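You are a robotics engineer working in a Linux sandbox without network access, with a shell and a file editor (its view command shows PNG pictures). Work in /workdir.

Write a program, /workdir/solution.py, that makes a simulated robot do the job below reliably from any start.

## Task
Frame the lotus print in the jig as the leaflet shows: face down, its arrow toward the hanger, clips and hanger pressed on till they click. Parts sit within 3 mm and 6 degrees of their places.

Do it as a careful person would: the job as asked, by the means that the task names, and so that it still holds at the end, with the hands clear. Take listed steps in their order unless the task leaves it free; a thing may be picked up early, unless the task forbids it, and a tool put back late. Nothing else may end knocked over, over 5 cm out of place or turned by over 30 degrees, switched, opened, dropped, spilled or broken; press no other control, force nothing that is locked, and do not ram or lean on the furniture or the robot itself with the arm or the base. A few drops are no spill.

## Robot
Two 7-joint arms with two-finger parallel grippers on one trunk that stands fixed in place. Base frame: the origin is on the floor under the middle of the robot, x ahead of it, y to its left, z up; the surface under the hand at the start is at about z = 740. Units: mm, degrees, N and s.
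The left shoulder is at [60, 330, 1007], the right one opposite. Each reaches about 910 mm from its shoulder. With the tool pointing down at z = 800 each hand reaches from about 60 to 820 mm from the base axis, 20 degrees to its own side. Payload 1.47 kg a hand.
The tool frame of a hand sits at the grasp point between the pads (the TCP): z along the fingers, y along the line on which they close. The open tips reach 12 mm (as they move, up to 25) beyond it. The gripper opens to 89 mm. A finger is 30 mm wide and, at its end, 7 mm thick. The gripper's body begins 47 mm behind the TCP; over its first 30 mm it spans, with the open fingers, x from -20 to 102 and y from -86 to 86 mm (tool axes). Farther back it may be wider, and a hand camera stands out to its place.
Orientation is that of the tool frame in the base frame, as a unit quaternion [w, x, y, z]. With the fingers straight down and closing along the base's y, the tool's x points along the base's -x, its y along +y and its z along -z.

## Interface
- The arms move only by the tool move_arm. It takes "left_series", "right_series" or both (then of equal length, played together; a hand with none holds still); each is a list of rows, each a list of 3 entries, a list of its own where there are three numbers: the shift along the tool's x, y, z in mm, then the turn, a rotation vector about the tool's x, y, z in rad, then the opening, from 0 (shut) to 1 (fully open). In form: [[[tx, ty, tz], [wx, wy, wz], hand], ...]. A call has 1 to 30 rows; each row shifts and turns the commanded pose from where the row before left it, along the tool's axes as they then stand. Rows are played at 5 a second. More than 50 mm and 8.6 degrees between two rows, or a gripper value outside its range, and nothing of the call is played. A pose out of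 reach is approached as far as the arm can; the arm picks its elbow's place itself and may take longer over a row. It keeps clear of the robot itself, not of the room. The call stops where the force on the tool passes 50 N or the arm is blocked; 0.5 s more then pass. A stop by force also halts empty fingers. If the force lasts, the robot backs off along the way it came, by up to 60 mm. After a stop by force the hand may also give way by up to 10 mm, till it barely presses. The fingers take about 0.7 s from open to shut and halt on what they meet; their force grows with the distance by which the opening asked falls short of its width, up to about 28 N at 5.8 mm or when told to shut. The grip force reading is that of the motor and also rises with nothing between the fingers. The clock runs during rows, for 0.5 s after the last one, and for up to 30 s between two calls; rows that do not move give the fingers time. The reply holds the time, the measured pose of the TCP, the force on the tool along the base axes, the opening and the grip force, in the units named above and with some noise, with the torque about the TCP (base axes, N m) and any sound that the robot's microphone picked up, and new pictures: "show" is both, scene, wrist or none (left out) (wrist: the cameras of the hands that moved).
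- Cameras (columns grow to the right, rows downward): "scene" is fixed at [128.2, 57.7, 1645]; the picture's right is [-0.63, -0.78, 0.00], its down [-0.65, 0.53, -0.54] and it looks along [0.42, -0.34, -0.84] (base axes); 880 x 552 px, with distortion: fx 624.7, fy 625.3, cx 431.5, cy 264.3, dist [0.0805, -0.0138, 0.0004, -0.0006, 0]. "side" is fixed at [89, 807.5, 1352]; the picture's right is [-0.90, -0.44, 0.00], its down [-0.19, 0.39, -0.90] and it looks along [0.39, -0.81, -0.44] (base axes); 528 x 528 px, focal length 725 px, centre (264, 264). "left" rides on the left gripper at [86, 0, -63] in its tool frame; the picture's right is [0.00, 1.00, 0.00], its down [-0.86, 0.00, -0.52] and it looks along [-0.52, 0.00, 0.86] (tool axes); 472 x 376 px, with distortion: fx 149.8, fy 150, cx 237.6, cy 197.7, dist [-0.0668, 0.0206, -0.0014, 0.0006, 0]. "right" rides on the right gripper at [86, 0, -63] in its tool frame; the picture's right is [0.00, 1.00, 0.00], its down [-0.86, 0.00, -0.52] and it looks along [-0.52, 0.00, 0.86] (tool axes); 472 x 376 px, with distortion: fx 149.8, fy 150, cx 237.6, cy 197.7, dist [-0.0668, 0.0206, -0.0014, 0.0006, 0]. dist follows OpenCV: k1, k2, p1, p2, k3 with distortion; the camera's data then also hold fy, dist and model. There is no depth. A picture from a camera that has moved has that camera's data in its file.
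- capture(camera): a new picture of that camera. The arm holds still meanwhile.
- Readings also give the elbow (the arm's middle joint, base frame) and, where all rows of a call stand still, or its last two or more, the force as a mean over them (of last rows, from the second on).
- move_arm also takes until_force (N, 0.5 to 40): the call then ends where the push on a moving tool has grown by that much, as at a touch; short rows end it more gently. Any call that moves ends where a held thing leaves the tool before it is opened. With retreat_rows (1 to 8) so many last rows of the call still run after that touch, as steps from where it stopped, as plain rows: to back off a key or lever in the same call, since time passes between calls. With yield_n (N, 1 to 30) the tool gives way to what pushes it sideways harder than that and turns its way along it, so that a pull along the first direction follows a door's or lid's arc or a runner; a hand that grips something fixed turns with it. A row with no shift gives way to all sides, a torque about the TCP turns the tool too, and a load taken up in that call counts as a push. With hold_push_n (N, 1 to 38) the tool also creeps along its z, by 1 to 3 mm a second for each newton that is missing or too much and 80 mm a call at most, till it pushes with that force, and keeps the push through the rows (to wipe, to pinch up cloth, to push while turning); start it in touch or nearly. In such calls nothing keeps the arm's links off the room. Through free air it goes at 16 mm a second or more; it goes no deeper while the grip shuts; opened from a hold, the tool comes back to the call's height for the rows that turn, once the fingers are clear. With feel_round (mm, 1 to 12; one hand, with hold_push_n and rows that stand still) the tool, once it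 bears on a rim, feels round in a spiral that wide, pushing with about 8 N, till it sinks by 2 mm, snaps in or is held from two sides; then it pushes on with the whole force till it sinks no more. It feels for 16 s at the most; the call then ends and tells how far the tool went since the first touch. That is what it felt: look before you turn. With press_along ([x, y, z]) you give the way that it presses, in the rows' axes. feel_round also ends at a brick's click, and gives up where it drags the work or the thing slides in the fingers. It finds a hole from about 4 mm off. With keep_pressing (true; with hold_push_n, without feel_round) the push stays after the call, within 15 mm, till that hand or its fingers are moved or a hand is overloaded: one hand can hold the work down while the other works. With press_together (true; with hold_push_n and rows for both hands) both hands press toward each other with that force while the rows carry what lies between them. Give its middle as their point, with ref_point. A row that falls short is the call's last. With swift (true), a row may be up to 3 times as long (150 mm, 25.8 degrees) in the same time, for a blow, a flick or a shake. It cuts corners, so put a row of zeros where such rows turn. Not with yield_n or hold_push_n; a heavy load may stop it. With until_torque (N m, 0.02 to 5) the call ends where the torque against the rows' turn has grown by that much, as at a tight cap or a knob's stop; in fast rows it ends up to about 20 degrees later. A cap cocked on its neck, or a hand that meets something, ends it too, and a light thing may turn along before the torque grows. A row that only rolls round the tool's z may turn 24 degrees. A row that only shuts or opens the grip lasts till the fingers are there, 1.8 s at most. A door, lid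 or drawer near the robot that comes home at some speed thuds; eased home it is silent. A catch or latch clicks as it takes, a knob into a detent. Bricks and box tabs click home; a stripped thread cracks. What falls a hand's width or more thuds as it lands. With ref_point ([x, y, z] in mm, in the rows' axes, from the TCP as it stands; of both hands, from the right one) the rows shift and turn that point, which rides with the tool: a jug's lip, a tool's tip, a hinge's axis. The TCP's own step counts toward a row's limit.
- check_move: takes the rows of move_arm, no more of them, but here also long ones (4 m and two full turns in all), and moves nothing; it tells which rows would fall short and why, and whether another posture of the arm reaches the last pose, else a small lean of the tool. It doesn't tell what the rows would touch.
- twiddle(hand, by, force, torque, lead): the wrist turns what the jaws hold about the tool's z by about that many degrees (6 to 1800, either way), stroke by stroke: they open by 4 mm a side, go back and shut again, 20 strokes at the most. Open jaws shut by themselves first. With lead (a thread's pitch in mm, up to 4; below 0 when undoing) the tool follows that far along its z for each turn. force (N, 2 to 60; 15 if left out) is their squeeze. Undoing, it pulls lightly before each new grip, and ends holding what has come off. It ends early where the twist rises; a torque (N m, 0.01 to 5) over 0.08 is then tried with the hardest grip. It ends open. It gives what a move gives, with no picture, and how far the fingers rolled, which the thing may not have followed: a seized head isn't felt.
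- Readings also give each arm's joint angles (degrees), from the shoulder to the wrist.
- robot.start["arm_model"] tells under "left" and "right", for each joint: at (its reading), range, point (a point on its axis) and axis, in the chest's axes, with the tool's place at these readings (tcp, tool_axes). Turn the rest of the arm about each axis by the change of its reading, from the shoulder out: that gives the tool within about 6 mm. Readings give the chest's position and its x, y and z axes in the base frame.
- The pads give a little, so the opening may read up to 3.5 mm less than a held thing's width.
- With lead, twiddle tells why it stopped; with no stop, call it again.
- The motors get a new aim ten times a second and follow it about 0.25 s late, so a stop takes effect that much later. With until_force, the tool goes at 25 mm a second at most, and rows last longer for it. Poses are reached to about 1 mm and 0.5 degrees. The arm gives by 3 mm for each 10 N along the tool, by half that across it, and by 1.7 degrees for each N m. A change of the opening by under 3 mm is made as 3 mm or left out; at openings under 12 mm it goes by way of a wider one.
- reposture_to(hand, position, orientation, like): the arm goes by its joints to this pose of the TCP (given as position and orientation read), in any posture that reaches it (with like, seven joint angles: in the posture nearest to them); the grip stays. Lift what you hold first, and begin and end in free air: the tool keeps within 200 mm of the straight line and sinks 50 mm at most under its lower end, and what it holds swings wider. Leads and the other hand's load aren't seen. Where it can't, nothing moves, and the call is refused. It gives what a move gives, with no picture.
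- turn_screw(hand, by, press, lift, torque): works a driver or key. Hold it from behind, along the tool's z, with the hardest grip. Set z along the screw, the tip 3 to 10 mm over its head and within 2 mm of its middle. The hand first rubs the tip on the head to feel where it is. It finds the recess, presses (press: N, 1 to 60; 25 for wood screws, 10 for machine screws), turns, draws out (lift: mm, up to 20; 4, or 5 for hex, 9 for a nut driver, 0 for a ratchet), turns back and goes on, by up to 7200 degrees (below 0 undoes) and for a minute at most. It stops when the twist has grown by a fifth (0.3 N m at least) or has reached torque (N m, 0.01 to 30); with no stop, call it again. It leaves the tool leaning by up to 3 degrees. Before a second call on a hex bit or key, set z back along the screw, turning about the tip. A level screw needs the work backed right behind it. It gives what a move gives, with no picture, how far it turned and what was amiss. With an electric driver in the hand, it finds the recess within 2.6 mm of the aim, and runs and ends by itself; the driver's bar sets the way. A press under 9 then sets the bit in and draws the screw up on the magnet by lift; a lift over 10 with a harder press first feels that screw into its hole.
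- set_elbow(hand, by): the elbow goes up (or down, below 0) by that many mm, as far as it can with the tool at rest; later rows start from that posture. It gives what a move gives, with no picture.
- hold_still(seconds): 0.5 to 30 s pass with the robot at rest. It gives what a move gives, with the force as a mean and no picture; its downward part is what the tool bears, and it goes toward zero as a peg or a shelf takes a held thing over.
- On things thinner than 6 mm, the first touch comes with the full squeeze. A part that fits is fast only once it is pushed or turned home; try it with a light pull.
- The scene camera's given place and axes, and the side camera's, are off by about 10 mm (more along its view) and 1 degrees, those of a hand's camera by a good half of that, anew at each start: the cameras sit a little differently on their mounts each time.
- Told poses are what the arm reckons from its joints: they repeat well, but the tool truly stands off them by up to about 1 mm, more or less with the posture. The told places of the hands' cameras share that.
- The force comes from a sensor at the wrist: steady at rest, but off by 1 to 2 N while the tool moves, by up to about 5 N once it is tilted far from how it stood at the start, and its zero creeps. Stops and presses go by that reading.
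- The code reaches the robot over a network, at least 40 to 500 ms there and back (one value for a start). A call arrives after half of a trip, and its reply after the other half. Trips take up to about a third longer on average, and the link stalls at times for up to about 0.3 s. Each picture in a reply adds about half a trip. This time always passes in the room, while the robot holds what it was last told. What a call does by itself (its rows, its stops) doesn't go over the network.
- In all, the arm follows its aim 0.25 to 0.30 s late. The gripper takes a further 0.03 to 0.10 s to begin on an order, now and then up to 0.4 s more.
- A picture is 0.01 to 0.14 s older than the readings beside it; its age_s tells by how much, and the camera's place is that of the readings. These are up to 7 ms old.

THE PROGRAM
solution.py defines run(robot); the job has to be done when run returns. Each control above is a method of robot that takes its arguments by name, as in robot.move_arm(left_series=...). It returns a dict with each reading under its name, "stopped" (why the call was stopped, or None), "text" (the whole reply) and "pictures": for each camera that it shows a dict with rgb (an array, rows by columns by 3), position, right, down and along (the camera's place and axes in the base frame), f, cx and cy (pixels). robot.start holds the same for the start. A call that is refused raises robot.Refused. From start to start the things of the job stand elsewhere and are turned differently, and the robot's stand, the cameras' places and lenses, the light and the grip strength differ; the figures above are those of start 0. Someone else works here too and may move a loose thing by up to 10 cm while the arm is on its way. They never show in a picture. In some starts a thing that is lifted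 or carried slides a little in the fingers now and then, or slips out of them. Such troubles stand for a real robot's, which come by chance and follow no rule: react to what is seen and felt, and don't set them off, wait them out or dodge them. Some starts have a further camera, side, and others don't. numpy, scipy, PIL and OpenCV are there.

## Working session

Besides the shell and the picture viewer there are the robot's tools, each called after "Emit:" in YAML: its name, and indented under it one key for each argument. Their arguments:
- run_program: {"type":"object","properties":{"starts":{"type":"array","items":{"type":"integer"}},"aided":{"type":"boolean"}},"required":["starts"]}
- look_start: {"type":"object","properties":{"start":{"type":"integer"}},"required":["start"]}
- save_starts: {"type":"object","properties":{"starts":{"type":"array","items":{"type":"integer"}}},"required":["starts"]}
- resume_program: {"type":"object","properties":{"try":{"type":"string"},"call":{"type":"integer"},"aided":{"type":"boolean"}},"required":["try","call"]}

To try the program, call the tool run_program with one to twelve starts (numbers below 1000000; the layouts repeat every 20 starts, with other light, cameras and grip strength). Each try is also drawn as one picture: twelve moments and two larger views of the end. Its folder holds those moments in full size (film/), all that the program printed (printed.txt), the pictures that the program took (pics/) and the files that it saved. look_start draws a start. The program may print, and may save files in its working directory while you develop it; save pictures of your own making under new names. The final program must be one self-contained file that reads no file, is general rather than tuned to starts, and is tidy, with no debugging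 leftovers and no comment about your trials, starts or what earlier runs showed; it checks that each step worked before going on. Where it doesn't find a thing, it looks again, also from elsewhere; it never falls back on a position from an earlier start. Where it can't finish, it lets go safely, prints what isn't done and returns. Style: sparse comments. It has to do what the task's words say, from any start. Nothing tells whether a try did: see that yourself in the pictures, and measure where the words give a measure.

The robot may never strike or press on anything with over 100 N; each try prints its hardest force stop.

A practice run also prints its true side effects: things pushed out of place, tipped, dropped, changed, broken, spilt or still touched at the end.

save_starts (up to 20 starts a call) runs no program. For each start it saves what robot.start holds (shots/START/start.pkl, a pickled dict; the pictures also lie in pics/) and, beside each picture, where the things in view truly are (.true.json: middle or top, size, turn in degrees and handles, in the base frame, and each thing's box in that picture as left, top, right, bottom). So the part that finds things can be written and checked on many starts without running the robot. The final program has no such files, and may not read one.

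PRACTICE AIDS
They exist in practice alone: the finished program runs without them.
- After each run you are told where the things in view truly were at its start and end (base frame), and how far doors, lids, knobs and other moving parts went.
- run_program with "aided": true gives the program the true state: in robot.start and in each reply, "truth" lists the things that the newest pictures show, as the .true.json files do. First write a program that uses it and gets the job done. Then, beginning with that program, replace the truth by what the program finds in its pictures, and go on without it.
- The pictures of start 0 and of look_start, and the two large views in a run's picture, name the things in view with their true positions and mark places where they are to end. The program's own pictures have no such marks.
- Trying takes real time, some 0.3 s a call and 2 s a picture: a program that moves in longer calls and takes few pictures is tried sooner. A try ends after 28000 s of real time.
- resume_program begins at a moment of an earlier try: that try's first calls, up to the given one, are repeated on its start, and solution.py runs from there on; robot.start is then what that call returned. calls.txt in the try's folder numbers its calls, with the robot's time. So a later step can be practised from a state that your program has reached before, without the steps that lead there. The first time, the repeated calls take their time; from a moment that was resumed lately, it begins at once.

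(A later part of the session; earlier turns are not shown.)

```bash
cd /workdir && cat src/p1_shapes.py src/p3_arm.py
```

```text
"""Frames a print in a jig with the right arm and its hand camera."""
import collections
import functools
import itertools

import cv2
import numpy as np
from scipy.ndimage import gaussian_filter1d
from scipy.optimize import linprog
from scipy.spatial.transform import Rotation

X, Y, Z = np.eye(3)
DOWN = np.diag([-1.0, 1.0, -1.0, 1.0])
SHOULDER = np.array([60.0, -330.0, 1007.0])
TABLE = 740.0
WIDE = 88.8


class Trouble(Exception):
    pass


class Lost(Trouble):
    def __init__(self, thing, how="is not where it was"):
        super().__init__(f"the {thing.kind} {how}")
        self.thing = thing


# Poses are 4 x 4 matrices; angles are in degrees.

def unit(v):
    return np.asarray(v, float) / np.linalg.norm(v)


def shift(x=0.0, y=0.0, z=0.0):
    T = np.eye(4)
    T[:3, 3] = x, y, z
    return T


def turn(rotvec):
    T = np.eye(4)
    T[:3, :3] = cv2.Rodrigues(np.radians(np.asarray(rotvec, float)))[0]
    return T


def rotvec_of(T):
    return np.degrees(Rotation.from_matrix(T[:3, :3]).as_rotvec())


def inv(T):
    U = np.eye(4)
    U[:3, :3] = T[:3, :3].T
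    U[:3, 3] = -T[:3, 3] @ T[:3, :3]
    return U


def apply(T, points):
    return np.asarray(points, float) @ T[:3, :3].T + T[:3, 3]


def flat(x, y, z, yaw=0.0):
    return shift(x, y, z) @ turn(Z * yaw)


def nudge(T, x):
    return T @ shift(*x[:3]) @ turn(x[3:6])


def wrap(angle, period=360.0):
    return (angle + period / 2) % period - period / 2


def bearing(v):
    return np.degrees(np.arctan2(v[1], v[0]))


def yaw_of(T):
    return bearing(T[:, 0])


def tilt_of(T):
    return np.degrees(np.arccos(np.clip(T[2, 2], -1, 1)))


def apart(a, b):
    return np.linalg.norm(np.asarray(a)[:2] - np.asarray(b)[:2])


def hand(point, yaw, pitch=0.0, roll=0.0):
    """Tool pointing down. At yaw 180 the camera is on the far side; a positive pitch raises it."""
    return flat(*point, yaw) @ DOWN @ turn(Y * pitch) @ turn(X * roll)


def rect(x0, x1, y0, y1):
    return [(x0, y0), (x1, y0), (x1, y1), (x0, y1)]


def disc(x, y, radius, corners=20):
    a = np.arange(corners) * 2 * np.pi / corners
    return np.c_[x + radius * np.cos(a), y + radius * np.sin(a)]


def prism(polygon, low, high, along=2):
    ends = np.concatenate([np.c_[polygon, np.full(len(polygon), float(h))] for h in (low, high)])
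    return ends[:, ([2, 0, 1], [0, 2, 1], [0, 1, 2])[along]]


def box(x0, x1, y0, y1, z0, z1):
    return prism(rect(x0, x1, y0, y1), z0, z1)


class Body:
    """A union of convex prisms. Its tint, if any, lets the edge search ignore its own shading."""

    def __init__(self, prisms, tint=None):
        self.prisms, self.tint = prisms, tint
        self.corners = np.concatenate(prisms)
        edges, sides, normals, offsets, self.starts = [], [], [], [], []
        first = 0
        for V in prisms:
            n = len(V) // 2
            i = np.arange(n)
            j = (i + 1) % n
            cap = np.cross(V[1] - V[0], V[2] - V[1])
            N = np.r_[np.cross(V[j] - V[i], V[i + n] - V[i]), [cap, cap]]
            on = np.r_[V[:n], V[[0, n]]]
            N *= (np.sign(((on - V.mean(0)) * N).sum(1)) / np.linalg.norm(N, axis=1))[:, None]
            self.starts.append(len(normals))
            edges += list(first + np.r_[np.c_[i, j], np.c_[i + n, j + n], np.c_[j, j + n]])
            sides += list(len(normals) + np.r_[np.c_[i, i * 0 + n], np.c_[i, i * 0 + n + 1], np.c_[i, j]])
            normals += list(N)
            offsets += list((N * on).sum(1))
            first += 2 * n
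        self.edges, self.sides, self.normals, self.offsets = map(np.array, (edges, sides, normals, offsets))

    def depth(self, T, rays):
        """Distance along each ray from the origin to the body at pose T; inf where it misses."""
        slope = rays @ T[:3, :3] @ self.normals.T
        with np.errstate(divide="ignore", invalid="ignore"):
            t = (self.offsets - self.normals @ inv(T)[:3, 3]) / slope
        enter = np.maximum.reduceat(np.where(slope < 0, t, -np.inf), self.starts, 1)
        leave = np.minimum.reduceat(np.where(slope >= 0, t, np.inf), self.starts, 1)
        return np.where((enter < leave) & (leave > 0), enter, np.inf).min(1)

    def distance(self, T, points):
        """Lower bound of each point's distance from the body at pose T; negative inside."""
        heights = apply(inv(T), points) @ self.normals.T - self.offsets
        return np.maximum.reduceat(heights, self.starts, -1).min(-1)


def tip_reach(width):
    return np.sqrt(55 ** 2 - (width / 2 - 9) ** 2) - 29.9


def both_sides(prisms):
    return [V * (1, side, 1) for V in prisms for side in (1, -1)]


def pads(width):
    y, z = width / 2 + 0.2, tip_reach(width) - 2.4
    face = [(-15, z - 42), (15.8, z - 42), (15.8, z - 2.4), (14.4, z), (-13.6, z), (-15, z - 2.4)]
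    return Body(both_sides([prism(face, y, y + 6.7, 1), box(-6.8, 7.6, y + 5, y + 13.7, z - 42, z - 10.4)]))


def knuckles(width):
    y, z = width / 2, tip_reach(width)
    links = [(y, z - 41), (y + 18, z - 39), (y + 36, z - 58), (y + 36, z - 70), (48, -95), (10, -80)]
    return Body(both_sides([prism(links, -18, 18, 0)]) + [box(-21, 21, -46, 46, -80, -46)])


# The jig's origin is on its floor, a bar's under the middle of its outer face, with y inward.
JIG_FLOOR, BAR_HEIGHT, BAR_WIDTH, LONG, SHORT = 12.0, 16.0, 28.0, 117.9, 92.5
JIG_BASE = Body([box(-136.9, 136.9, -111.5, 111.5, -JIG_FLOOR, 0)])
JIG_BLOCKS = Body(both_sides([V * (end, 1, 1) for end in (1, -1) for V in (
    prism([(93.5, 0), (108.5, 0), (108.5, 8), (96, 8), (93.5, 5.5)], 78.9, 133.9, 0),
    prism([(118.9, 0), (133.9, 0), (133.9, 8), (121.4, 8), (118.9, 5.5)], 53.5, 93.51, 1))]))


def bar_body(half):
    w, along, inward = BAR_WIDTH, unit([-1, 1]), unit([-1, -1])
    pocket = np.array([half - 14, 14])
    a, d = pocket - 4.1 * along, pocket + 4.1 * along
    b, c = pocket - 6.8 * along + 9.5 * inward, pocket + 6.8 * along + 9.5 * inward
    top = [[(half, 0), a, b, (b[0], 0)], [(b[0], 0), b, c, (c[0], w), (0, w), (0, 0)], [c, d, (half - w, w)]]
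    lip = prism([(-half, 0), (half, 0), (half - 34, 34), (34 - half, 34)], 0, 4)
    return Body([lip] + [prism(p, 4, BAR_HEIGHT) * (end, 1, 1) for p in top for end in (1, -1)], (150, 100, 65))


BARS = {LONG: bar_body(LONG), SHORT: bar_body(SHORT)}
PIN = Body([prism(disc(0, 0, 2, 12), 0, 5)])
PINS = {"long bar": (-45, 45), "pinned short bar": (0,)}
PIN_INSET, BOARD_HEIGHT = 18.0, 6.0

# The rack's origin is on its plate, a sheet's in the middle of the edge that it stands on.
PLATE_HEIGHT, SHEET_X, SHEET_HALF, SHEET_HEIGHT = 8.0, 60.3, 88.9, 127.0
SLOTS = {"mount": 90.0, "backing": 30.0, "pane": -30.0, "print": -90.0}
THICK = {"mount": 2.0, "backing": 4.0, "pane": 3.0, "print": 2.0}
PLATE = Body([box(-159, 159, -124, 124, -PLATE_HEIGHT, 0)])
RAILS = Body([box(SHEET_X - 70, SHEET_X + 70, y + side * (THICK[name] / 2 + 1), y + side * (THICK[name] / 2 + 9), 0, 21)
              for name, y in SLOTS.items() for side in (1, -1)])
SHEETS = {name: Body([box(-SHEET_HALF, SHEET_HALF, -t / 2, t / 2, 0, SHEET_HEIGHT)]) for name, t in THICK.items()}
SHEETS["mount"] = Body([box(x0, x1, -1, 1, z0, z1) for x0, x1, z0, z1 in (
    (-88.9, 88.9, 0, 18), (-88.9, 88.9, 109, 127), (-88.9, -70.9, 0, 127), (70.9, 88.9, 0, 127))])

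# A small part's origin is in its middle or that of its hub; x runs along the key, tab or ring.
RING = [prism([disc(20, 0, r, 8)[k] for r, k in ((9.6, i - 1), (9.6, i), (5, i), (5, i - 1))], -7, -5) for i in range(8)]
PARTS = {
    "key": Body([prism([(0, -3.4), (9 * end, -6), (9 * end, 6), (0, 3.4)], -6, 6) for end in (1, -1)], (160, 50, 50)),
    "clip": Body([prism(disc(0, 0, 7, 16), -7, 7), box(0, 23.7, -4.3, 4.3, -7, -4.5)]),
    "hanger": Body([prism(disc(0, 0, 7, 16), -7, 7), box(0, 14, -5, 5, -7, -5)] + RING, (150, 110, 30)),
}
HALF_HEIGHT = {"key": 6.0, "clip": 7.0, "hanger": 7.0}
COUNTS = {"key": 4, "hanger": 1, "clip": 4}
HALF_POCKETS = [Body([prism([(0, -4.1), (9.8 * end, -6.8), (9.8 * end, 6.8), (0, 4.1)], -0.1, 0)]) for end in (1, -1)]
POCKET = Body([half.prisms[0] for half in HALF_POCKETS])
def wire_points(prisms, spacing):
    body = Body(prisms)
    a, b = body.corners[body.edges.T]
    return np.concatenate([np.linspace(p, q, int(np.linalg.norm(q - p) / spacing) + 2) for p, q in zip(a, b)])


WIRES = {kind: wire_points(body.prisms, 3) for kind, body in PARTS.items()}


@functools.lru_cache(64)
def finger_points(width):
    y, z = width / 2, tip_reach(width)
    blade = [(x, y + out, z - up) for out, up in ((0, 0), (3.5, 0), (7, 0), (0, 8), (7, 8), (0, 20), (7, 20)) for x in np.linspace(-15.5, 15.5, 9)]
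    rib = [(x, y + 14, z - up) for up in (12, 24) for x in (-7.5, 0, 7.5)]
    return np.concatenate(both_sides([np.array(blade + rib)]))


HOUSING = wire_points([box(-21, 21, -46, 46, -78, -47), box(-28, 28, -44, 44, -95, -70), prism(disc(0, 0, 40, 8), -150, -85),
                       box(68, 104, -18, 18, -85, -46), box(38, 76, -8, 8, -135, -78), box(-55, -28, -17, 17, -120, -77),
                       prism(disc(0, 0, 62, 8), -380, -150)], 11)


@functools.lru_cache(64)
def housing_points(width):
    y, z = width / 2, tip_reach(width)
    links = [(y + 14, z - 32), (y + 18, z - 40), (y + 26, z - 47), (y + 34, z - 54), (y + 42, z - 62), (y + 42, z - 75)]
    return np.r_[HOUSING, [(x, side * y, z) for y, z in links for side in (1, -1) for x in (-18, -6, 6, 18)]]


class Relief:
    """Height map of a scene, for checking how far things stay above it."""
    CORNER, SIZE = np.array([100.0, -1100.0]), (900, 1600)

    def __init__(self, scene, table):
        self.maps = {0: np.full(self.SIZE, table, np.float32)}
        prisms = [apply(T, V) for body, T in scene for V in body.prisms]
        for V in sorted(prisms, key=lambda V: V[:, 2].max()):
            hull = cv2.convexHull((V[:, :2] - self.CORNER)[:, ::-1].round().astype(np.int32))
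            cv2.fillConvexPoly(self.maps[0], hull, float(max(V[:, 2].max(), table)))

    def height(self, points, margin=0):
        if margin not in self.maps:
            self.maps[margin] = cv2.dilate(self.maps[0], cv2.getStructuringElement(cv2.MORPH_ELLIPSE, (2 * margin + 1,) * 2))
        i, j = np.moveaxis((np.asarray(points)[..., :2] - self.CORNER + 0.5).astype(int), -1, 0)
        return self.maps[margin][i.clip(0, self.SIZE[0] - 1), j.clip(0, self.SIZE[1] - 1)]

    def resting(self, T, foot):
        """Where a thing that is about at pose T comes to rest on the points of its foot."""
        level = flat(*T[:2, 3], 0, yaw_of(T))
        plane = linprog([1, *foot.mean(0)[:2]], -np.c_[np.ones(len(foot)), foot[:, :2]], -self.height(apply(level, foot)), bounds=(None, None)).x
        return level @ shift(z=plane[0]) @ turn(np.degrees(np.arctan([plane[2], -plane[1], 0])))

    def gap(self, poses, points, margin):
        """For each pose, the least height of its points over whatever lies within a margin of them."""
        poses = np.asarray(poses)
        placed = points @ np.swapaxes(poses[..., :3, :3], -1, -2) + poses[..., None, :3, 3]
        return (placed[..., 2] - self.height(placed, margin)).min(-1)

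    def hand_gap(self, poses, width, margin=8, load=None):
        points = np.r_[finger_points(width), housing_points(width)]
        return self.gap(poses, points if load is None else np.r_[points, load], margin)


def heading(T):
    return bearing(T[:3, 3] - SHOULDER)


def yaw_and_lean(T):
    """Splits a tool pose into a yaw and a tilt (a rotation vector in tool axes)."""
    axis = np.cross(-Z, T[:3, 2])
    lean = axis / max(np.linalg.norm(axis), 1e-9) * (180 - tilt_of(T))
    upright = turn(-lean) @ T
    return bearing(-upright[:, 0]), lean @ upright[:3, :3]


def forearm(T):
    """About how the forearm points, in tool axes, with the elbow up."""
    wrist = apply(T, -330 * Z) - SHOULDER
    slope = np.radians(np.clip(8 + 0.016 * np.hypot(*wrist[:2]) + 0.165 * wrist[2], 10, 100))
    return (np.sin(slope) * unit(wrist * (1, 1, 0)) - np.cos(slope) * Z) @ T[:3, :3]


def wrist_turn(T):
    """About what the last joint reads at this pose; it ends near 175 either way."""
    return -bearing(forearm(T))


def strain(T):
    """0 for a pose that is easy for the arm, 1 at the end of its reach or where its wrist is wound up or straight."""
    wrist, bend = apply(T, -330 * Z) - SHOULDER, np.degrees(np.arccos(forearm(T)[2]))
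    return max(0, (abs(wrist_turn(T)) - 130) / 32, (np.linalg.norm(wrist) - 660) / 65, (330 - np.hypot(*wrist[:2])) / 100, (26 - bend) / 14)


def reading_pose(reply, side):
    w, x, y, z = reply[side + "_orientation"]
    T = shift(*reply[side + "_position"])
    T[:3, :3] = Rotation.from_quat([x, y, z, w]).as_matrix()
    return T


def rows_for(start, poses, opening):
    steps = [inv(a) @ b for a, b in zip([start] + poses[:-1], poses)]
    return [[D[:3, 3].tolist(), np.radians(rotvec_of(D)).tolist(), opening] for D in steps]


def line(start, end, step=45.0, degrees=8.0):
    D = inv(start) @ end
    n = int(max(np.linalg.norm(D[:3, 3]) / step, np.linalg.norm(rotvec_of(D)) / degrees)) + 1
    return [start @ shift(*D[:3, 3] * k / n) @ turn(rotvec_of(D) * k / n) for k in range(1, n + 1)]


class Arm:
    """The right arm. Every move is reckoned from the measured pose."""

    def __init__(self, robot):
        self.robot, self.asked, self.held, self.clicked, self.failed = robot, WIDE, None, False, []
        self.lens = {"told": MOUNT.copy(), "mount": MOUNT, "gain": np.ones(3, np.float32)}
        self.read(robot.start)

    def read(self, reply):
        self.reply, self.pose = reply, reading_pose(reply, "right")
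        self.width, self.force = reply["right_grip_width"], np.array(reply["right_ft_force"])
        self.clicked |= "click" in reply.get("text", "")
        if self.held and ("left the tool" in str(reply["stopped"]) or self.width < max(self.held.grip - 4.5, self.held.grip / 3)):
            thing, self.held = self.held, None
            thing.T = self.pose @ thing.in_hand
            raise Lost(thing, "slipped out of the fingers")

    def call(self, control, **arguments):
        try:
            self.read(getattr(self.robot, control)(**arguments))
        except self.robot.Refused as refusal:
            raise Trouble(f"{control} was refused: {refusal}") from None

    def play(self, poses, settle=0, look=False, **options):
        """Plays poses as rows. Gives a view if asked to look, else whether a force stopped the call."""
        poses = list(poses) or [self.pose]
        rows = rows_for(self.pose, poses + poses[-1:] * settle, float(np.clip(self.asked / WIDE, 0, 1)))
        for i in range(0, len(rows), 30):
            show = {"show": "wrist"} if look and i + 30 >= len(rows) else {}
            self.call("move_arm", right_series=rows[i:i + 30], **show, **options)
            if self.reply["stopped"]:
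                break
        if look:
            shown = self.reply.get("pictures") or {}
            return View(shown["right"], self.pose, self.width, self.lens) if "right" in shown else self.look()
        return bool(self.reply["stopped"])

    def load(self):
        return apply(self.held.in_hand, wire_points(self.held.body.prisms, 12)) if self.held else None

    def look(self):
        return View(self.robot.capture(camera="right")["pictures"]["right"], self.pose, self.width, self.lens)

    def move(self, T, step=45.0, settle=1, **options):
        return self.play(line(self.pose, T, step), settle, **options)

    def rise(self, height, step=45.0, **options):
        return self.move(shift(z=height) @ self.pose, step, **options)

    def jaws(self, width, **options):
        self.asked = width
        return self.play([], 1, **options)

    def touch(self, *way, force=2.0, step=1.5):
        """Goes slowly through some poses till the push has grown by the force; tells whether it did."""
        legs = list(zip((self.pose,) + way, way))
        step = max(step, sum(np.linalg.norm((b - a)[:3, 3]) for a, b in legs) / (29 - len(legs)))
        return self.play([T for a, b in legs for T in line(a, b, step)], 1, until_force=force)

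    def press(self, force, rows=4, **options):
        """Pushes straight down with a force."""
        return self.play([], rows - 1, hold_push_n=force, press_along=(-self.pose[2, :3]).tolist(), **options)

    def route(self, T, height, pace):
        """Poses up to a height, across and down to T. The wrist turns the way that it can go, and far only while upright."""
        (yaw0, lean0), (yaw1, lean1) = yaw_and_lean(self.pose), yaw_and_lean(T)
        yaw0 += 360 * round((180 + heading(self.pose) - self.reply["right_joint angles"][6] - yaw0) / 360)
        yaw1 += 360 * round((180 + heading(T) - wrist_turn(T) - yaw1) / 360)
        a, b = np.r_[self.pose[:2, 3], max(self.pose[2, 3], height), yaw0, lean0], np.r_[T[:2, 3], max(T[2, 3], height), yaw1, lean1]
        upright = [np.r_[c[:4], 0, 0, 0] for c in (a, b) if np.linalg.norm(c[4:]) > 20 and abs(yaw1 - yaw0) > 25]
        stops = [a]
        for c in upright + [b]:
            n = int(max(np.linalg.norm((c - stops[-1])[:3]) / 90, np.linalg.norm((c - stops[-1])[3:]) / 18) / pace) + 1
            stops += list(np.linspace(stops[-1], c, n + 1)[1:])
        across = [hand(c[:3], c[3]) @ turn(c[4:]) for c in stops]
        up = line(self.pose, across[0], 45 * pace) if a[2] > self.pose[2, 3] else []
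        return up, across[1:], (line(across[-1], T, 45 * pace) if b[2] > T[2, 3] else [])

    def raise_elbow(self):
        reach = unit(apply(self.pose, -330 * Z) - SHOULDER)
        elbow = np.array(self.reply["right_elbow"]) - SHOULDER
        if abs(unit(elbow - elbow @ reach * reach) @ unit(np.cross(Z, reach))) > 0.5:
            self.call("set_elbow", hand="right", by=250)

    def unwind(self):
        """Brings the arm back to its usual posture, high over the table."""
        self.rise(max(1080 - self.pose[2, 3], 0), 20)
        self.move(shift(*(np.array([450, -280, 1080]) - self.pose[:3, 3])) @ self.pose, 25)
        self.call("reposture_to", hand="right", position=[450, -280, 1080], orientation=[0, 1, 0, 0], like=[0, -15, 0, 115, 0, 80, 5])

    def travel(self, T, relief, width=None, settle=2, **options):
        """Goes to T at the lowest height that keeps the hand and its load clear."""
        widths, load = {self.width, self.width if width is None else width}, self.load()
        for again in False, True:
            if again or self.reply["right_joint angles"][5] < 0:
                self.unwind()
            elif relief.hand_gap(self.pose, self.width, 3, load) > 4:
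                self.raise_elbow()
            for height in np.arange(min(self.pose[2, 3], T[2, 3]), 1200, 12):
                up, across, down = self.route(T, height, 0.42 if self.held else 1.0)
                dense = [U for a, b in zip(([self.pose] + up)[-1:] + across, across) for U in line(a, b, 12)]
                if all(relief.hand_gap(dense, w, 8, load).min() > 7 for w in widths):
                    break
            else:
                raise Trouble("there is no free way for the hand")
            if width is not None and up and abs(width - self.asked) > 3:
                self.play(up)
                up = []
            self.asked = self.asked if width is None else width
            result = self.play(up + up[-1:] + across + (across[-1:] + down if down else []), settle, swift=not self.held, **options)
            if np.linalg.norm((self.pose - T)[:3, 3]) < 8 and np.linalg.norm(rotvec_of(inv(T) @ self.pose)) < 4:
                return result
        raise Trouble("the arm does not get where it should")

    def take(self, thing, grip):
        """Comes down on a thing from close above and shuts the fingers on it."""
        if self.touch(grip.tool, force=4, step=3) and np.linalg.norm((self.pose - grip.tool)[:3, 3]) > 2:
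            self.failed.append(grip.tool)
            raise Lost(thing, "has something in its way")
        self.jaws(0)
        off = (inv(self.pose) @ grip.tool)[:3, 3]
        log('take', thing.kind, grip.width, self.width, off, self.force)  #dbg
        if not max(grip.width - 4.2, grip.width / 3) < self.width < grip.width + 2:
            self.failed.append(grip.tool)
            self.jaws(grip.opening)
            raise Lost(thing, "was missed by the fingers")
        self.held, thing.grip, thing.in_hand = thing, grip.width, shift(off[0], 0, off[2]) @ grip.in_hand

    def untried(self, grips):
        """Leaves out the grips that are much like one that has failed."""
        return (grip for grip in grips if not any(
            np.linalg.norm((T - grip.tool)[:3, 3]) < 7 and np.linalg.norm(rotvec_of(inv(T) @ grip.tool)) < 10 for T in self.failed))

    def release(self, play=6.0, **options):
        thing, self.held = self.held, None
        thing.T = self.pose @ thing.in_hand
        return self.jaws(thing.grip + play, **options)

    def park_left(self):
        """Takes the left hand out of the way, above everything on the table."""
        start = reading_pose(self.reply, "left")
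        up = shift(z=max(1050 - start[2, 3], 0)) @ start
        aside = shift(400 - up[0, 3], 480 - up[1, 3]) @ up
        self.call("move_arm", left_series=rows_for(start, line(start, up) + line(up, aside), 1.0)[:30])


def viewpoint(target, yaw, height, back=0.0, pitch=0.0):
    """Tool pose that has the camera a height over the target, and back from it on the camera's side."""
    T = hand((0, 0, 0), yaw, pitch)
    return shift(*(np.asarray(target) + apply(turn(Z * yaw), (-back, 0, height)) - (T @ MOUNT)[:3, 3])) @ T
```

```bash
cd /workdir && cat src/p2_vision.py src/p5_grasp.py
```

```text
MOUNT = shift(86.1, 0, -63.6) @ turn(Y * -31.13) @ turn(Z * 90)


class View:
    """A picture of the hand camera. `lens` holds its told and its true mount, and its colour gain."""

    def __init__(self, picture, reading, width, lens):
        self.told = shift(*picture["position"])
        u, _, vt = np.linalg.svd(np.array([picture["right"], picture["down"], picture["along"]], float).T)
        self.told[:3, :3] = u @ vt
        self.reading, self.width, self.lens, self.rgb = reading, width, lens, picture["rgb"]
        self.K = np.array([[picture["f"], 0, picture["cx"]], [0, picture.get("fy", picture["f"]), picture["cy"]], [0, 0, 1]])
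        self.dist = np.array(picture.get("dist", np.zeros(5)), float)
        self.pads, self.knuckles = pads(width), knuckles(width)

    @property
    def tool(self):
        return self.told @ inv(self.lens["told"])

    @property
    def camera(self):
        return self.tool @ self.lens["mount"]

    @property
    def image(self):
        return self.rgb.astype(np.float32) * self.lens["gain"]

    def seen(self, T):
        return inv(self.camera) @ T

    def gripper(self):
        T = inv(self.lens["mount"])
        return [(self.pads, T), (self.knuckles, T)]

    def pixels(self, local):
        z = np.maximum(local[..., 2], 1e-3)
        x, y = np.clip(local[..., 0] / z, -3, 3), np.clip(local[..., 1] / z, -3, 3)
        r2 = x * x + y * y
        k1, k2, p1, p2, k3 = self.dist
        g = 1 + r2 * (k1 + r2 * (k2 + r2 * k3))
        u = x * g + 2 * p1 * x * y + p2 * (r2 + 2 * x * x)
        v = y * g + 2 * p2 * x * y + p1 * (r2 + 2 * y * y)
        return np.stack([u * self.K[0, 0] + self.K[0, 2], v * self.K[1, 1] + self.K[1, 2]], -1)

    def project(self, points):
        return self.pixels(apply(inv(self.camera), points))

    def rays(self, uv):
        ideal = cv2.undistortPointsIter(np.asarray(uv, float).reshape(-1, 1, 2), self.K, self.dist, None, None, (1, 12, 0))
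        rays = np.c_[ideal[:, 0], np.ones(len(ideal))]
        return rays / np.linalg.norm(rays, axis=1, keepdims=True)

    def inside(self, uv, margin=4):
        h, w = self.rgb.shape[:2]
        return (uv[..., 0] > margin) & (uv[..., 0] < w - 1 - margin) & (uv[..., 1] > margin) & (uv[..., 1] < h - 1 - margin)

    def shows(self, point, scene):
        local = apply(inv(self.camera), point)
        solids = self.gripper() + [(body, self.seen(T)) for body, T in scene]
        return local[2] > 10 and self.inside(self.pixels(local), 10) and all(
            body.depth(T, unit(local)[None])[0] > np.linalg.norm(local) - 6 for body, T in solids)

    def blind(self, margin=4):
        """The pixels that the gripper may cover."""
        mask = np.zeros(self.rgb.shape[:2], np.uint8)
        for body, T in self.gripper():
            for V in body.prisms:
                cv2.fillConvexPoly(mask, cv2.convexHull(self.pixels(apply(T, V)).round().astype(np.int32)), 1)
        return cv2.dilate(mask, np.ones((2 * margin + 1,) * 2)) > 0

    def sample(self, layer, points, scene=()):
        """Values of a picture layer at a grid of base points; nan where these are out of sight."""
        local = apply(inv(self.camera), points)
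        uv = self.pixels(local).astype(np.float32)
        layer = np.where(self.blind().reshape(layer.shape[:2] + (1,) * (layer.ndim - 2)), np.nan, layer)
        values = cv2.remap(layer.astype(np.float32), uv[..., 0], uv[..., 1], cv2.INTER_LINEAR)
        shown = self.inside(uv, 1) & (local[..., 2] > 10)
        reach = np.linalg.norm(local, axis=-1)
        for body, T in scene:
            if shown.any():
                shown[shown] = body.depth(self.seen(T), local[shown] / reach[shown, None]) > reach[shown]
        values[~shown] = np.nan
        return values

    def outline(self, body, T, others, spacing, creases=False):
        """Visible silhouette points of a body at camera-frame pose T, with pixels and outward normals."""
        facing = (body.normals @ inv(T)[:3, 3] > body.offsets)[body.sides]
        edges = body.edges[facing.any(1) if creases else facing[:, 0] != facing[:, 1]]
        corners = apply(T, body.corners)
        edges = edges[(corners[edges, 2] > 5).all(1)]
        a, b = corners[edges[:, 0]], corners[edges[:, 1]]
        lengths = np.linalg.norm(b - a, axis=1) * self.K[0, 0] / np.linalg.norm(a + b, axis=1) * 2
        ends = np.r_[0, np.cumsum(lengths)]
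        at = np.arange(spacing / 2, ends[-1], spacing)
        k = np.searchsorted(ends, at) - 1
        points = a[k] + (b - a)[k] * ((at - ends[k]) / lengths[k])[:, None]
        uv = self.pixels(points)
        tangent = self.pixels(points + (b - a)[k] * 1e-3) - uv
        keep = self.inside(uv) & (np.linalg.norm(tangent, axis=1) > 1e-9)
        points, uv, tangent = points[keep], uv[keep], tangent[keep]
        if not len(points):
            return points, uv, tangent
        normals = tangent[:, ::-1] * (1, -1) / np.linalg.norm(tangent, axis=1, keepdims=True)
        reach = np.linalg.norm(points, axis=1)
        if creases:
            keep = body.depth(T, points / reach[:, None]) > reach - 0.7
        else:
            ahead, behind = (np.isfinite(body.depth(T, self.rays(uv + s * normals))) for s in (0.5, -0.5))
            normals[ahead] *= -1
            keep = ahead != behind
        points, uv, normals, reach = points[keep], uv[keep], normals[keep], reach[keep]
        keep = np.ones(len(points), bool)
        for s in (2, -2) if len(points) else ():
            rays = self.rays(uv + s * normals)
            for other, U in others:
                keep &= other.depth(U, rays) > reach - 1.5
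        return apply(inv(T), points[keep]), uv[keep], normals[keep]


def find_edges(image, uv, normals, radius, tint=None):
    """Offset along each normal to the strongest nearby edge, and that edge's strength."""
    steps = np.arange(-radius - 2, radius + 2.01, 0.25)
    profile = 0
    for side in (-0.8, 0, 0.8):
        at = (uv + side * normals[:, ::-1] * (-1, 1))[:, None] + normals[:, None] * steps[:, None]
        profile += cv2.remap(image, *at.astype(np.float32).transpose(2, 0, 1), cv2.INTER_CUBIC, borderMode=cv2.BORDER_REPLICATE) / 3
    if tint is not None:
        profile = 2 * (profile - 0.9 * (profile @ unit(tint))[..., None] * unit(tint))
    slope = 4 * np.linalg.norm(gaussian_filter1d(profile, 2.0, axis=1, order=1), axis=2)
    peaks = np.where((slope >= np.roll(slope, 1, 1)) & (slope > np.roll(slope, -1, 1)) & (abs(steps) <= radius), slope, 0)
    i, k = np.arange(len(uv)), (peaks * np.exp(-0.5 * (steps / radius) ** 2)).argmax(1).clip(1, len(steps) - 2)
    before, at, after = slope[i, k - 1], slope[i, k], slope[i, k + 1]
    return steps[k] + 0.125 * (before - after) / np.minimum(before - 2 * at + after, -1e-6), peaks[i, k]


def fit(views, model, sigma, scene=(), radii=(3, 2, 1.5, 1.2), spacing=2.5, start=None, passive=0):
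    """Moves parameters x, from zero, till the bodies model(x, view) (camera frame) lie on the pictures' edges.

    Returns x and, for each body, the share of its outline that lies on an edge and the number of points tried.
    A model that holds the gripper itself ends with passive bodies, which only hide others.
    """
    sigma = np.asarray(sigma, float)
    x = np.zeros(len(sigma)) if start is None else np.array(start, float)
    images = [view.image for view in views]
    for radius in radii:
        matches, tried = [], 0
        for view, image in zip(views, images):
            bodies = model(x, view)
            fixed = [(body, view.seen(T)) for body, T in scene] + ([] if passive else view.gripper())
            counts = np.zeros(len(bodies))
            for i, (body, T) in enumerate(bodies[:len(bodies) - passive]):
                points, uv, normals = view.outline(body, T, bodies[:i] + bodies[i + 1:] + fixed, spacing)
                counts[i] = len(points)
                if len(points):
                    offset, strength = find_edges(image, uv, normals, radius, body.tint)
                    ok = strength > 3
                    matches.append((view, i, points[ok], (uv + offset[:, None] * normals)[ok], normals[ok]))
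            tried = tried + counts
        if not matches:
            return x, np.zeros(len(tried)), tried

        def misfit(x):
            placed = {id(view): model(x, view) for view in views}
            return np.concatenate([((view.pixels(apply(placed[id(view)][i][1], points)) - uv) * normals).sum(1)
                                   for view, i, points, uv, normals in matches])

        r = misfit(x)
        J = np.array([(misfit(x + d) - r) / 0.01 for d in np.eye(len(x)) * 0.01]).T
        step = np.zeros(len(x))
        for scale in (radius, radius / 2) + (max(0.3, radius / 5),) * 6:
            weight = 1 / (1 + ((r + J @ step) / scale) ** 2) / 0.5 ** 2
            step = -np.linalg.solve(J.T * weight @ J + np.diag(sigma ** -2), J.T * weight @ r + x / sigma ** 2)
        x = x + step
    owner = np.concatenate([np.full(len(m[2]), m[1]) for m in matches])
    return x, np.bincount(owner, abs(r + J @ step) < 0.7, len(tried)) / np.maximum(tried, 1), tried


def fit_pose(views, bodies, T, sigma, scene=(), **options):
    """Refines the common base pose T of some bodies; sigma is the prior spread in their own axes."""
    x, share, tried = fit(views, lambda x, view: [(body, view.seen(nudge(T, x))) for body in bodies], sigma, scene, **options)
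    return nudge(T, x), share @ tried / max(tried.sum(), 1), tried.sum()


def chroma(image):
    """Log ratios red to green and green to blue, and the log brightness."""
    r, g, b = np.log(cv2.GaussianBlur(image, (0, 0), 0.6) + 6).transpose(2, 0, 1)
    return r - g, g - b, (r + g + b) / 3


def grid(frame, x_range, y_range, step):
    x, y = np.meshgrid(np.arange(*x_range, step), np.arange(*y_range, step), indexing="ij")
    return apply(frame, np.stack([x, y, 0 * x], -1))


def pooled(layers, unseen=0.0):
    layers = np.array(layers)
    count = np.isfinite(layers).sum(0)
    return np.where(count > 0, np.nansum(layers, 0) / np.maximum(count, 1), unseen).astype(np.float32)


def match_outline(layer, points, polygon, yaws, rim=8.0):
    """Best flat pose, for each yaw, of a polygon on a top-view layer (1 on the thing, 0 off it), best first."""
    step = np.linalg.norm(points[1, 0] - points[0, 0])
    reach = int((np.linalg.norm(polygon, axis=1).max() + rim) / step) + 2
    found = []
    for yaw in yaws:
        corners = apply(turn(Z * yaw), np.c_[polygon, np.zeros(len(polygon))])[:, 1::-1] / step + reach
        shape = cv2.fillConvexPoly(np.zeros((2 * reach + 1,) * 2, np.float32), (corners * 16).astype(np.int32), 1, shift=4)
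        around = cv2.dilate(shape, cv2.getStructuringElement(cv2.MORPH_ELLIPSE, (2 * int(rim / step) + 1,) * 2)) - shape
        score = cv2.filter2D(layer, -1, shape / shape.sum() - 0.5 * around / around.sum(), borderType=cv2.BORDER_CONSTANT)
        at = np.unravel_index(score.argmax(), score.shape)
        found.append((float(score[at]), flat(*points[at], yaw)))
    return sorted(found, key=lambda item: -item[0])




Grip = collections.namedtuple("Grip", "tool in_hand width opening direct", defaults=(True,))


class Thing:
    def __init__(self, kind, body, T):
        self.kind, self.body, self.T = kind, body, T
        self.grip = self.in_hand = None

    @property
    def middle(self):
        return apply(self.T, self.body.corners.mean(0))


def bar_grip(offset, side, pitch, depth):
    """Tool pose in a bar's axes that has the pads' lowest corner at an offset along it and a depth under its top."""
    T = hand((0, 0, 0), side, pitch)
    corner = apply(T, (-15 * np.sign(pitch), 0, tip_reach(BAR_WIDTH)))
    return shift(*(np.array([offset, BAR_WIDTH / 2, BAR_HEIGHT - depth]) - corner)) @ T


def bar_grips(bar, seat, relief):
    """Yields the grips, best first, with room for the hand both where the bar lies and at its seat."""
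    half = bar.body.corners[:, 0].max()
    options = []
    for side, forward, pitch, depth in itertools.product((0, 180), np.arange(40 - half, half - 39, 12), (0, 10, -10, 20, -20), (9, 6.5)):
        G = bar_grip(forward * (1 if side else -1), side, pitch, depth)
        hard = max(strain(bar.T @ G), strain(shift(z=40) @ bar.T @ G), strain(seat @ G))
        if hard < 1:
            options.append((abs(forward - max(half - 95, 0)) / 30 + abs(pitch) / 8 + 4 * hard + 9 - depth, G))
    for _, G in sorted(options, key=lambda item: item[0]):
        if min(relief.hand_gap(bar.T @ G, BAR_WIDTH + 11, 2), relief.hand_gap(seat @ G, BAR_WIDTH + 6, 1)) > 0.7:
            yield Grip(bar.T @ G, inv(G), BAR_WIDTH, BAR_WIDTH + 11)


def pinches(kind):
    """Ways to pinch a small part, in its axes: the closing line, the width and where the pads can bear."""
    square = np.array(list(itertools.product(np.linspace(-6, 6, 5), repeat=2)))
    if kind == "key":
        flanks = [(x, 0, z) for x in (-9, 9) for z in np.linspace(-6, 6, 5)]
        return [(X, 18, np.insert(square, 0, 0, 1)), (Y, 12, np.array(flanks)), (Z, 12, np.insert(square * (1.4, 0.7), 2, 0, 1))]
    end, hub = PARTS[kind].corners[:, 0].max(), np.outer(np.linspace(-7, 7, 8), Z)
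    return [(apply(turn(Z * angle), Y), 14, hub) for angle in range(0, 180, 15)] + [
        (Z, 14, np.c_[np.r_[disc(0, 0, 6.5, 12), disc(0, 0, 3, 6)], np.zeros(18)]),
        (X, end + 7, np.array([((end - 7) / 2, y, -6) for y in (-2, 0, 2)]))]


def pad_faces(width):
    x, z = np.meshgrid(np.linspace(-15.5, 15.5, 17), tip_reach(width) - np.arange(0, 20, 2.0))
    return np.concatenate([np.c_[x.ravel(), np.full(x.size, side * width / 2), z.ravel()] for side in (1, -1)])


def tipping(kind, in_hand):
    """The tool pitch at which to set a held part down, and its tilt from upright then."""
    pitches = np.arange(-20, 66, 2.5)
    up = in_hand[0, 2] * np.sin(np.radians(pitches)) - in_hand[2, 2] * np.cos(np.radians(pitches))
    tilts = np.degrees(np.arccos(np.clip(abs(up) if kind == "key" else up, -1, 1)))
    best = (tilts + 0.05 * abs(pitches)).argmin()
    return pitches[best], tilts[best]


def is_upright(part):
    return min(tilt_of(part.T), 180 - tilt_of(part.T) if part.kind == "key" else 180) < 8


def pinch_options(part, relief):
    """Yields (cost, tool pose, the part's pose in the hand, width, whether the pads hold it true)."""
    for axis, width, patch in pinches(part.kind):
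        across, patch = part.T[:3, :3] @ axis, apply(part.T, patch)
        for y, pitch in itertools.product((across, -across) if abs(across[2]) < 0.36 else (), (0, 12, -12, 24, -24, 36)):
            R = np.eye(4)
            R[:3, 0] = unit(np.cross(y, -Z))
            R[:3, 1:3] = np.c_[y, np.cross(R[:3, 0], y)]
            R = R @ turn(Y * pitch)
            local = apply(inv(R), patch)
            for roll in (0, 9, -9, 18, -18) if part.kind == "key" else (0,):
                middle = shift(*patch.mean(0))
                rolled = middle @ R @ turn(X * roll) @ inv(middle @ R)
                near = rolled @ middle @ R @ shift(z=-32)
                hard = strain(near)
                if hard >= 1 or relief.gap([near @ shift(x) for x in (-13, 0, 13)], housing_points(width), 0).max() < 0:
                    continue
                for slide, bite in itertools.product((0, 5, -5, 9, -9, 13, -13, 17, -17), (3, 4.5, 6, 8, 10, 12)):
                    x, tip = local[:, 0].mean() - slide, local[:, 2].min() + bite
                    inset = np.minimum(tip - local[:, 2], 15 - abs(local[:, 0] - x))
                    if inset.max() < 2.5 + abs(roll) / 6:
                        continue
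                    true = not (width == 12 and np.ptp(local[inset > 0.5][:, ::2], axis=0).max() < 13)
                    T = R @ shift(x, local[:, 1].mean(), tip - tip_reach(width))
                    cost = (abs(pitch) + abs(slide) + 4 * abs(roll)) / 12 + 3 * hard + 9 / inset.max()
                    yield cost + 2 * (width > 20) + 12 * abs(y[2]) + 2 * (not true), rolled @ T, inv(T) @ part.T, width, true


def part_grips(part, relief, can_seat):
    """Yields the grips of a small part, best first: those that let it be seated at once, then those that let it be set upright."""
    options = []
    for cost, T, in_hand, width, true in pinch_options(part, relief):
        pitch, tilt = tipping(part.kind, in_hand)
        down, corners = turn(Y * pitch)[2, :3], np.array([(x, 0, tip_reach(width)) for x in (-15, 15)])
        sticks_out = (apply(in_hand, part.body.corners) @ down).max() - (corners @ down).max()
        direct = bool(true and is_upright(part) and sticks_out > 4.5)
        detour = 10 + max(3 - sticks_out, 0) / 2 + (tilt / 10 if tilt < 33 else 12 + 10 * (tilt > 125))
        options += [(cost, T, in_hand, width, True)] * direct + [(cost + detour, T, in_hand, width, False)]
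    options.sort(key=lambda item: item[0])
    for slack, play in (1.5, 8), (1.0, 5):
        for cost, T, in_hand, width, direct in options:
            way = [T @ shift(z=-back) for back in (0, 12, 30)]
            if (relief.gap(T, finger_points(width + play), round(slack)) > slack and relief.gap(way, housing_points(width + play), 4).min() > 4
                    and part.body.distance(in_hand, pad_faces(width + 4)).min() > 1.7 and (not direct or can_seat(in_hand))):
                yield Grip(T, in_hand, width, width + play, direct)
```

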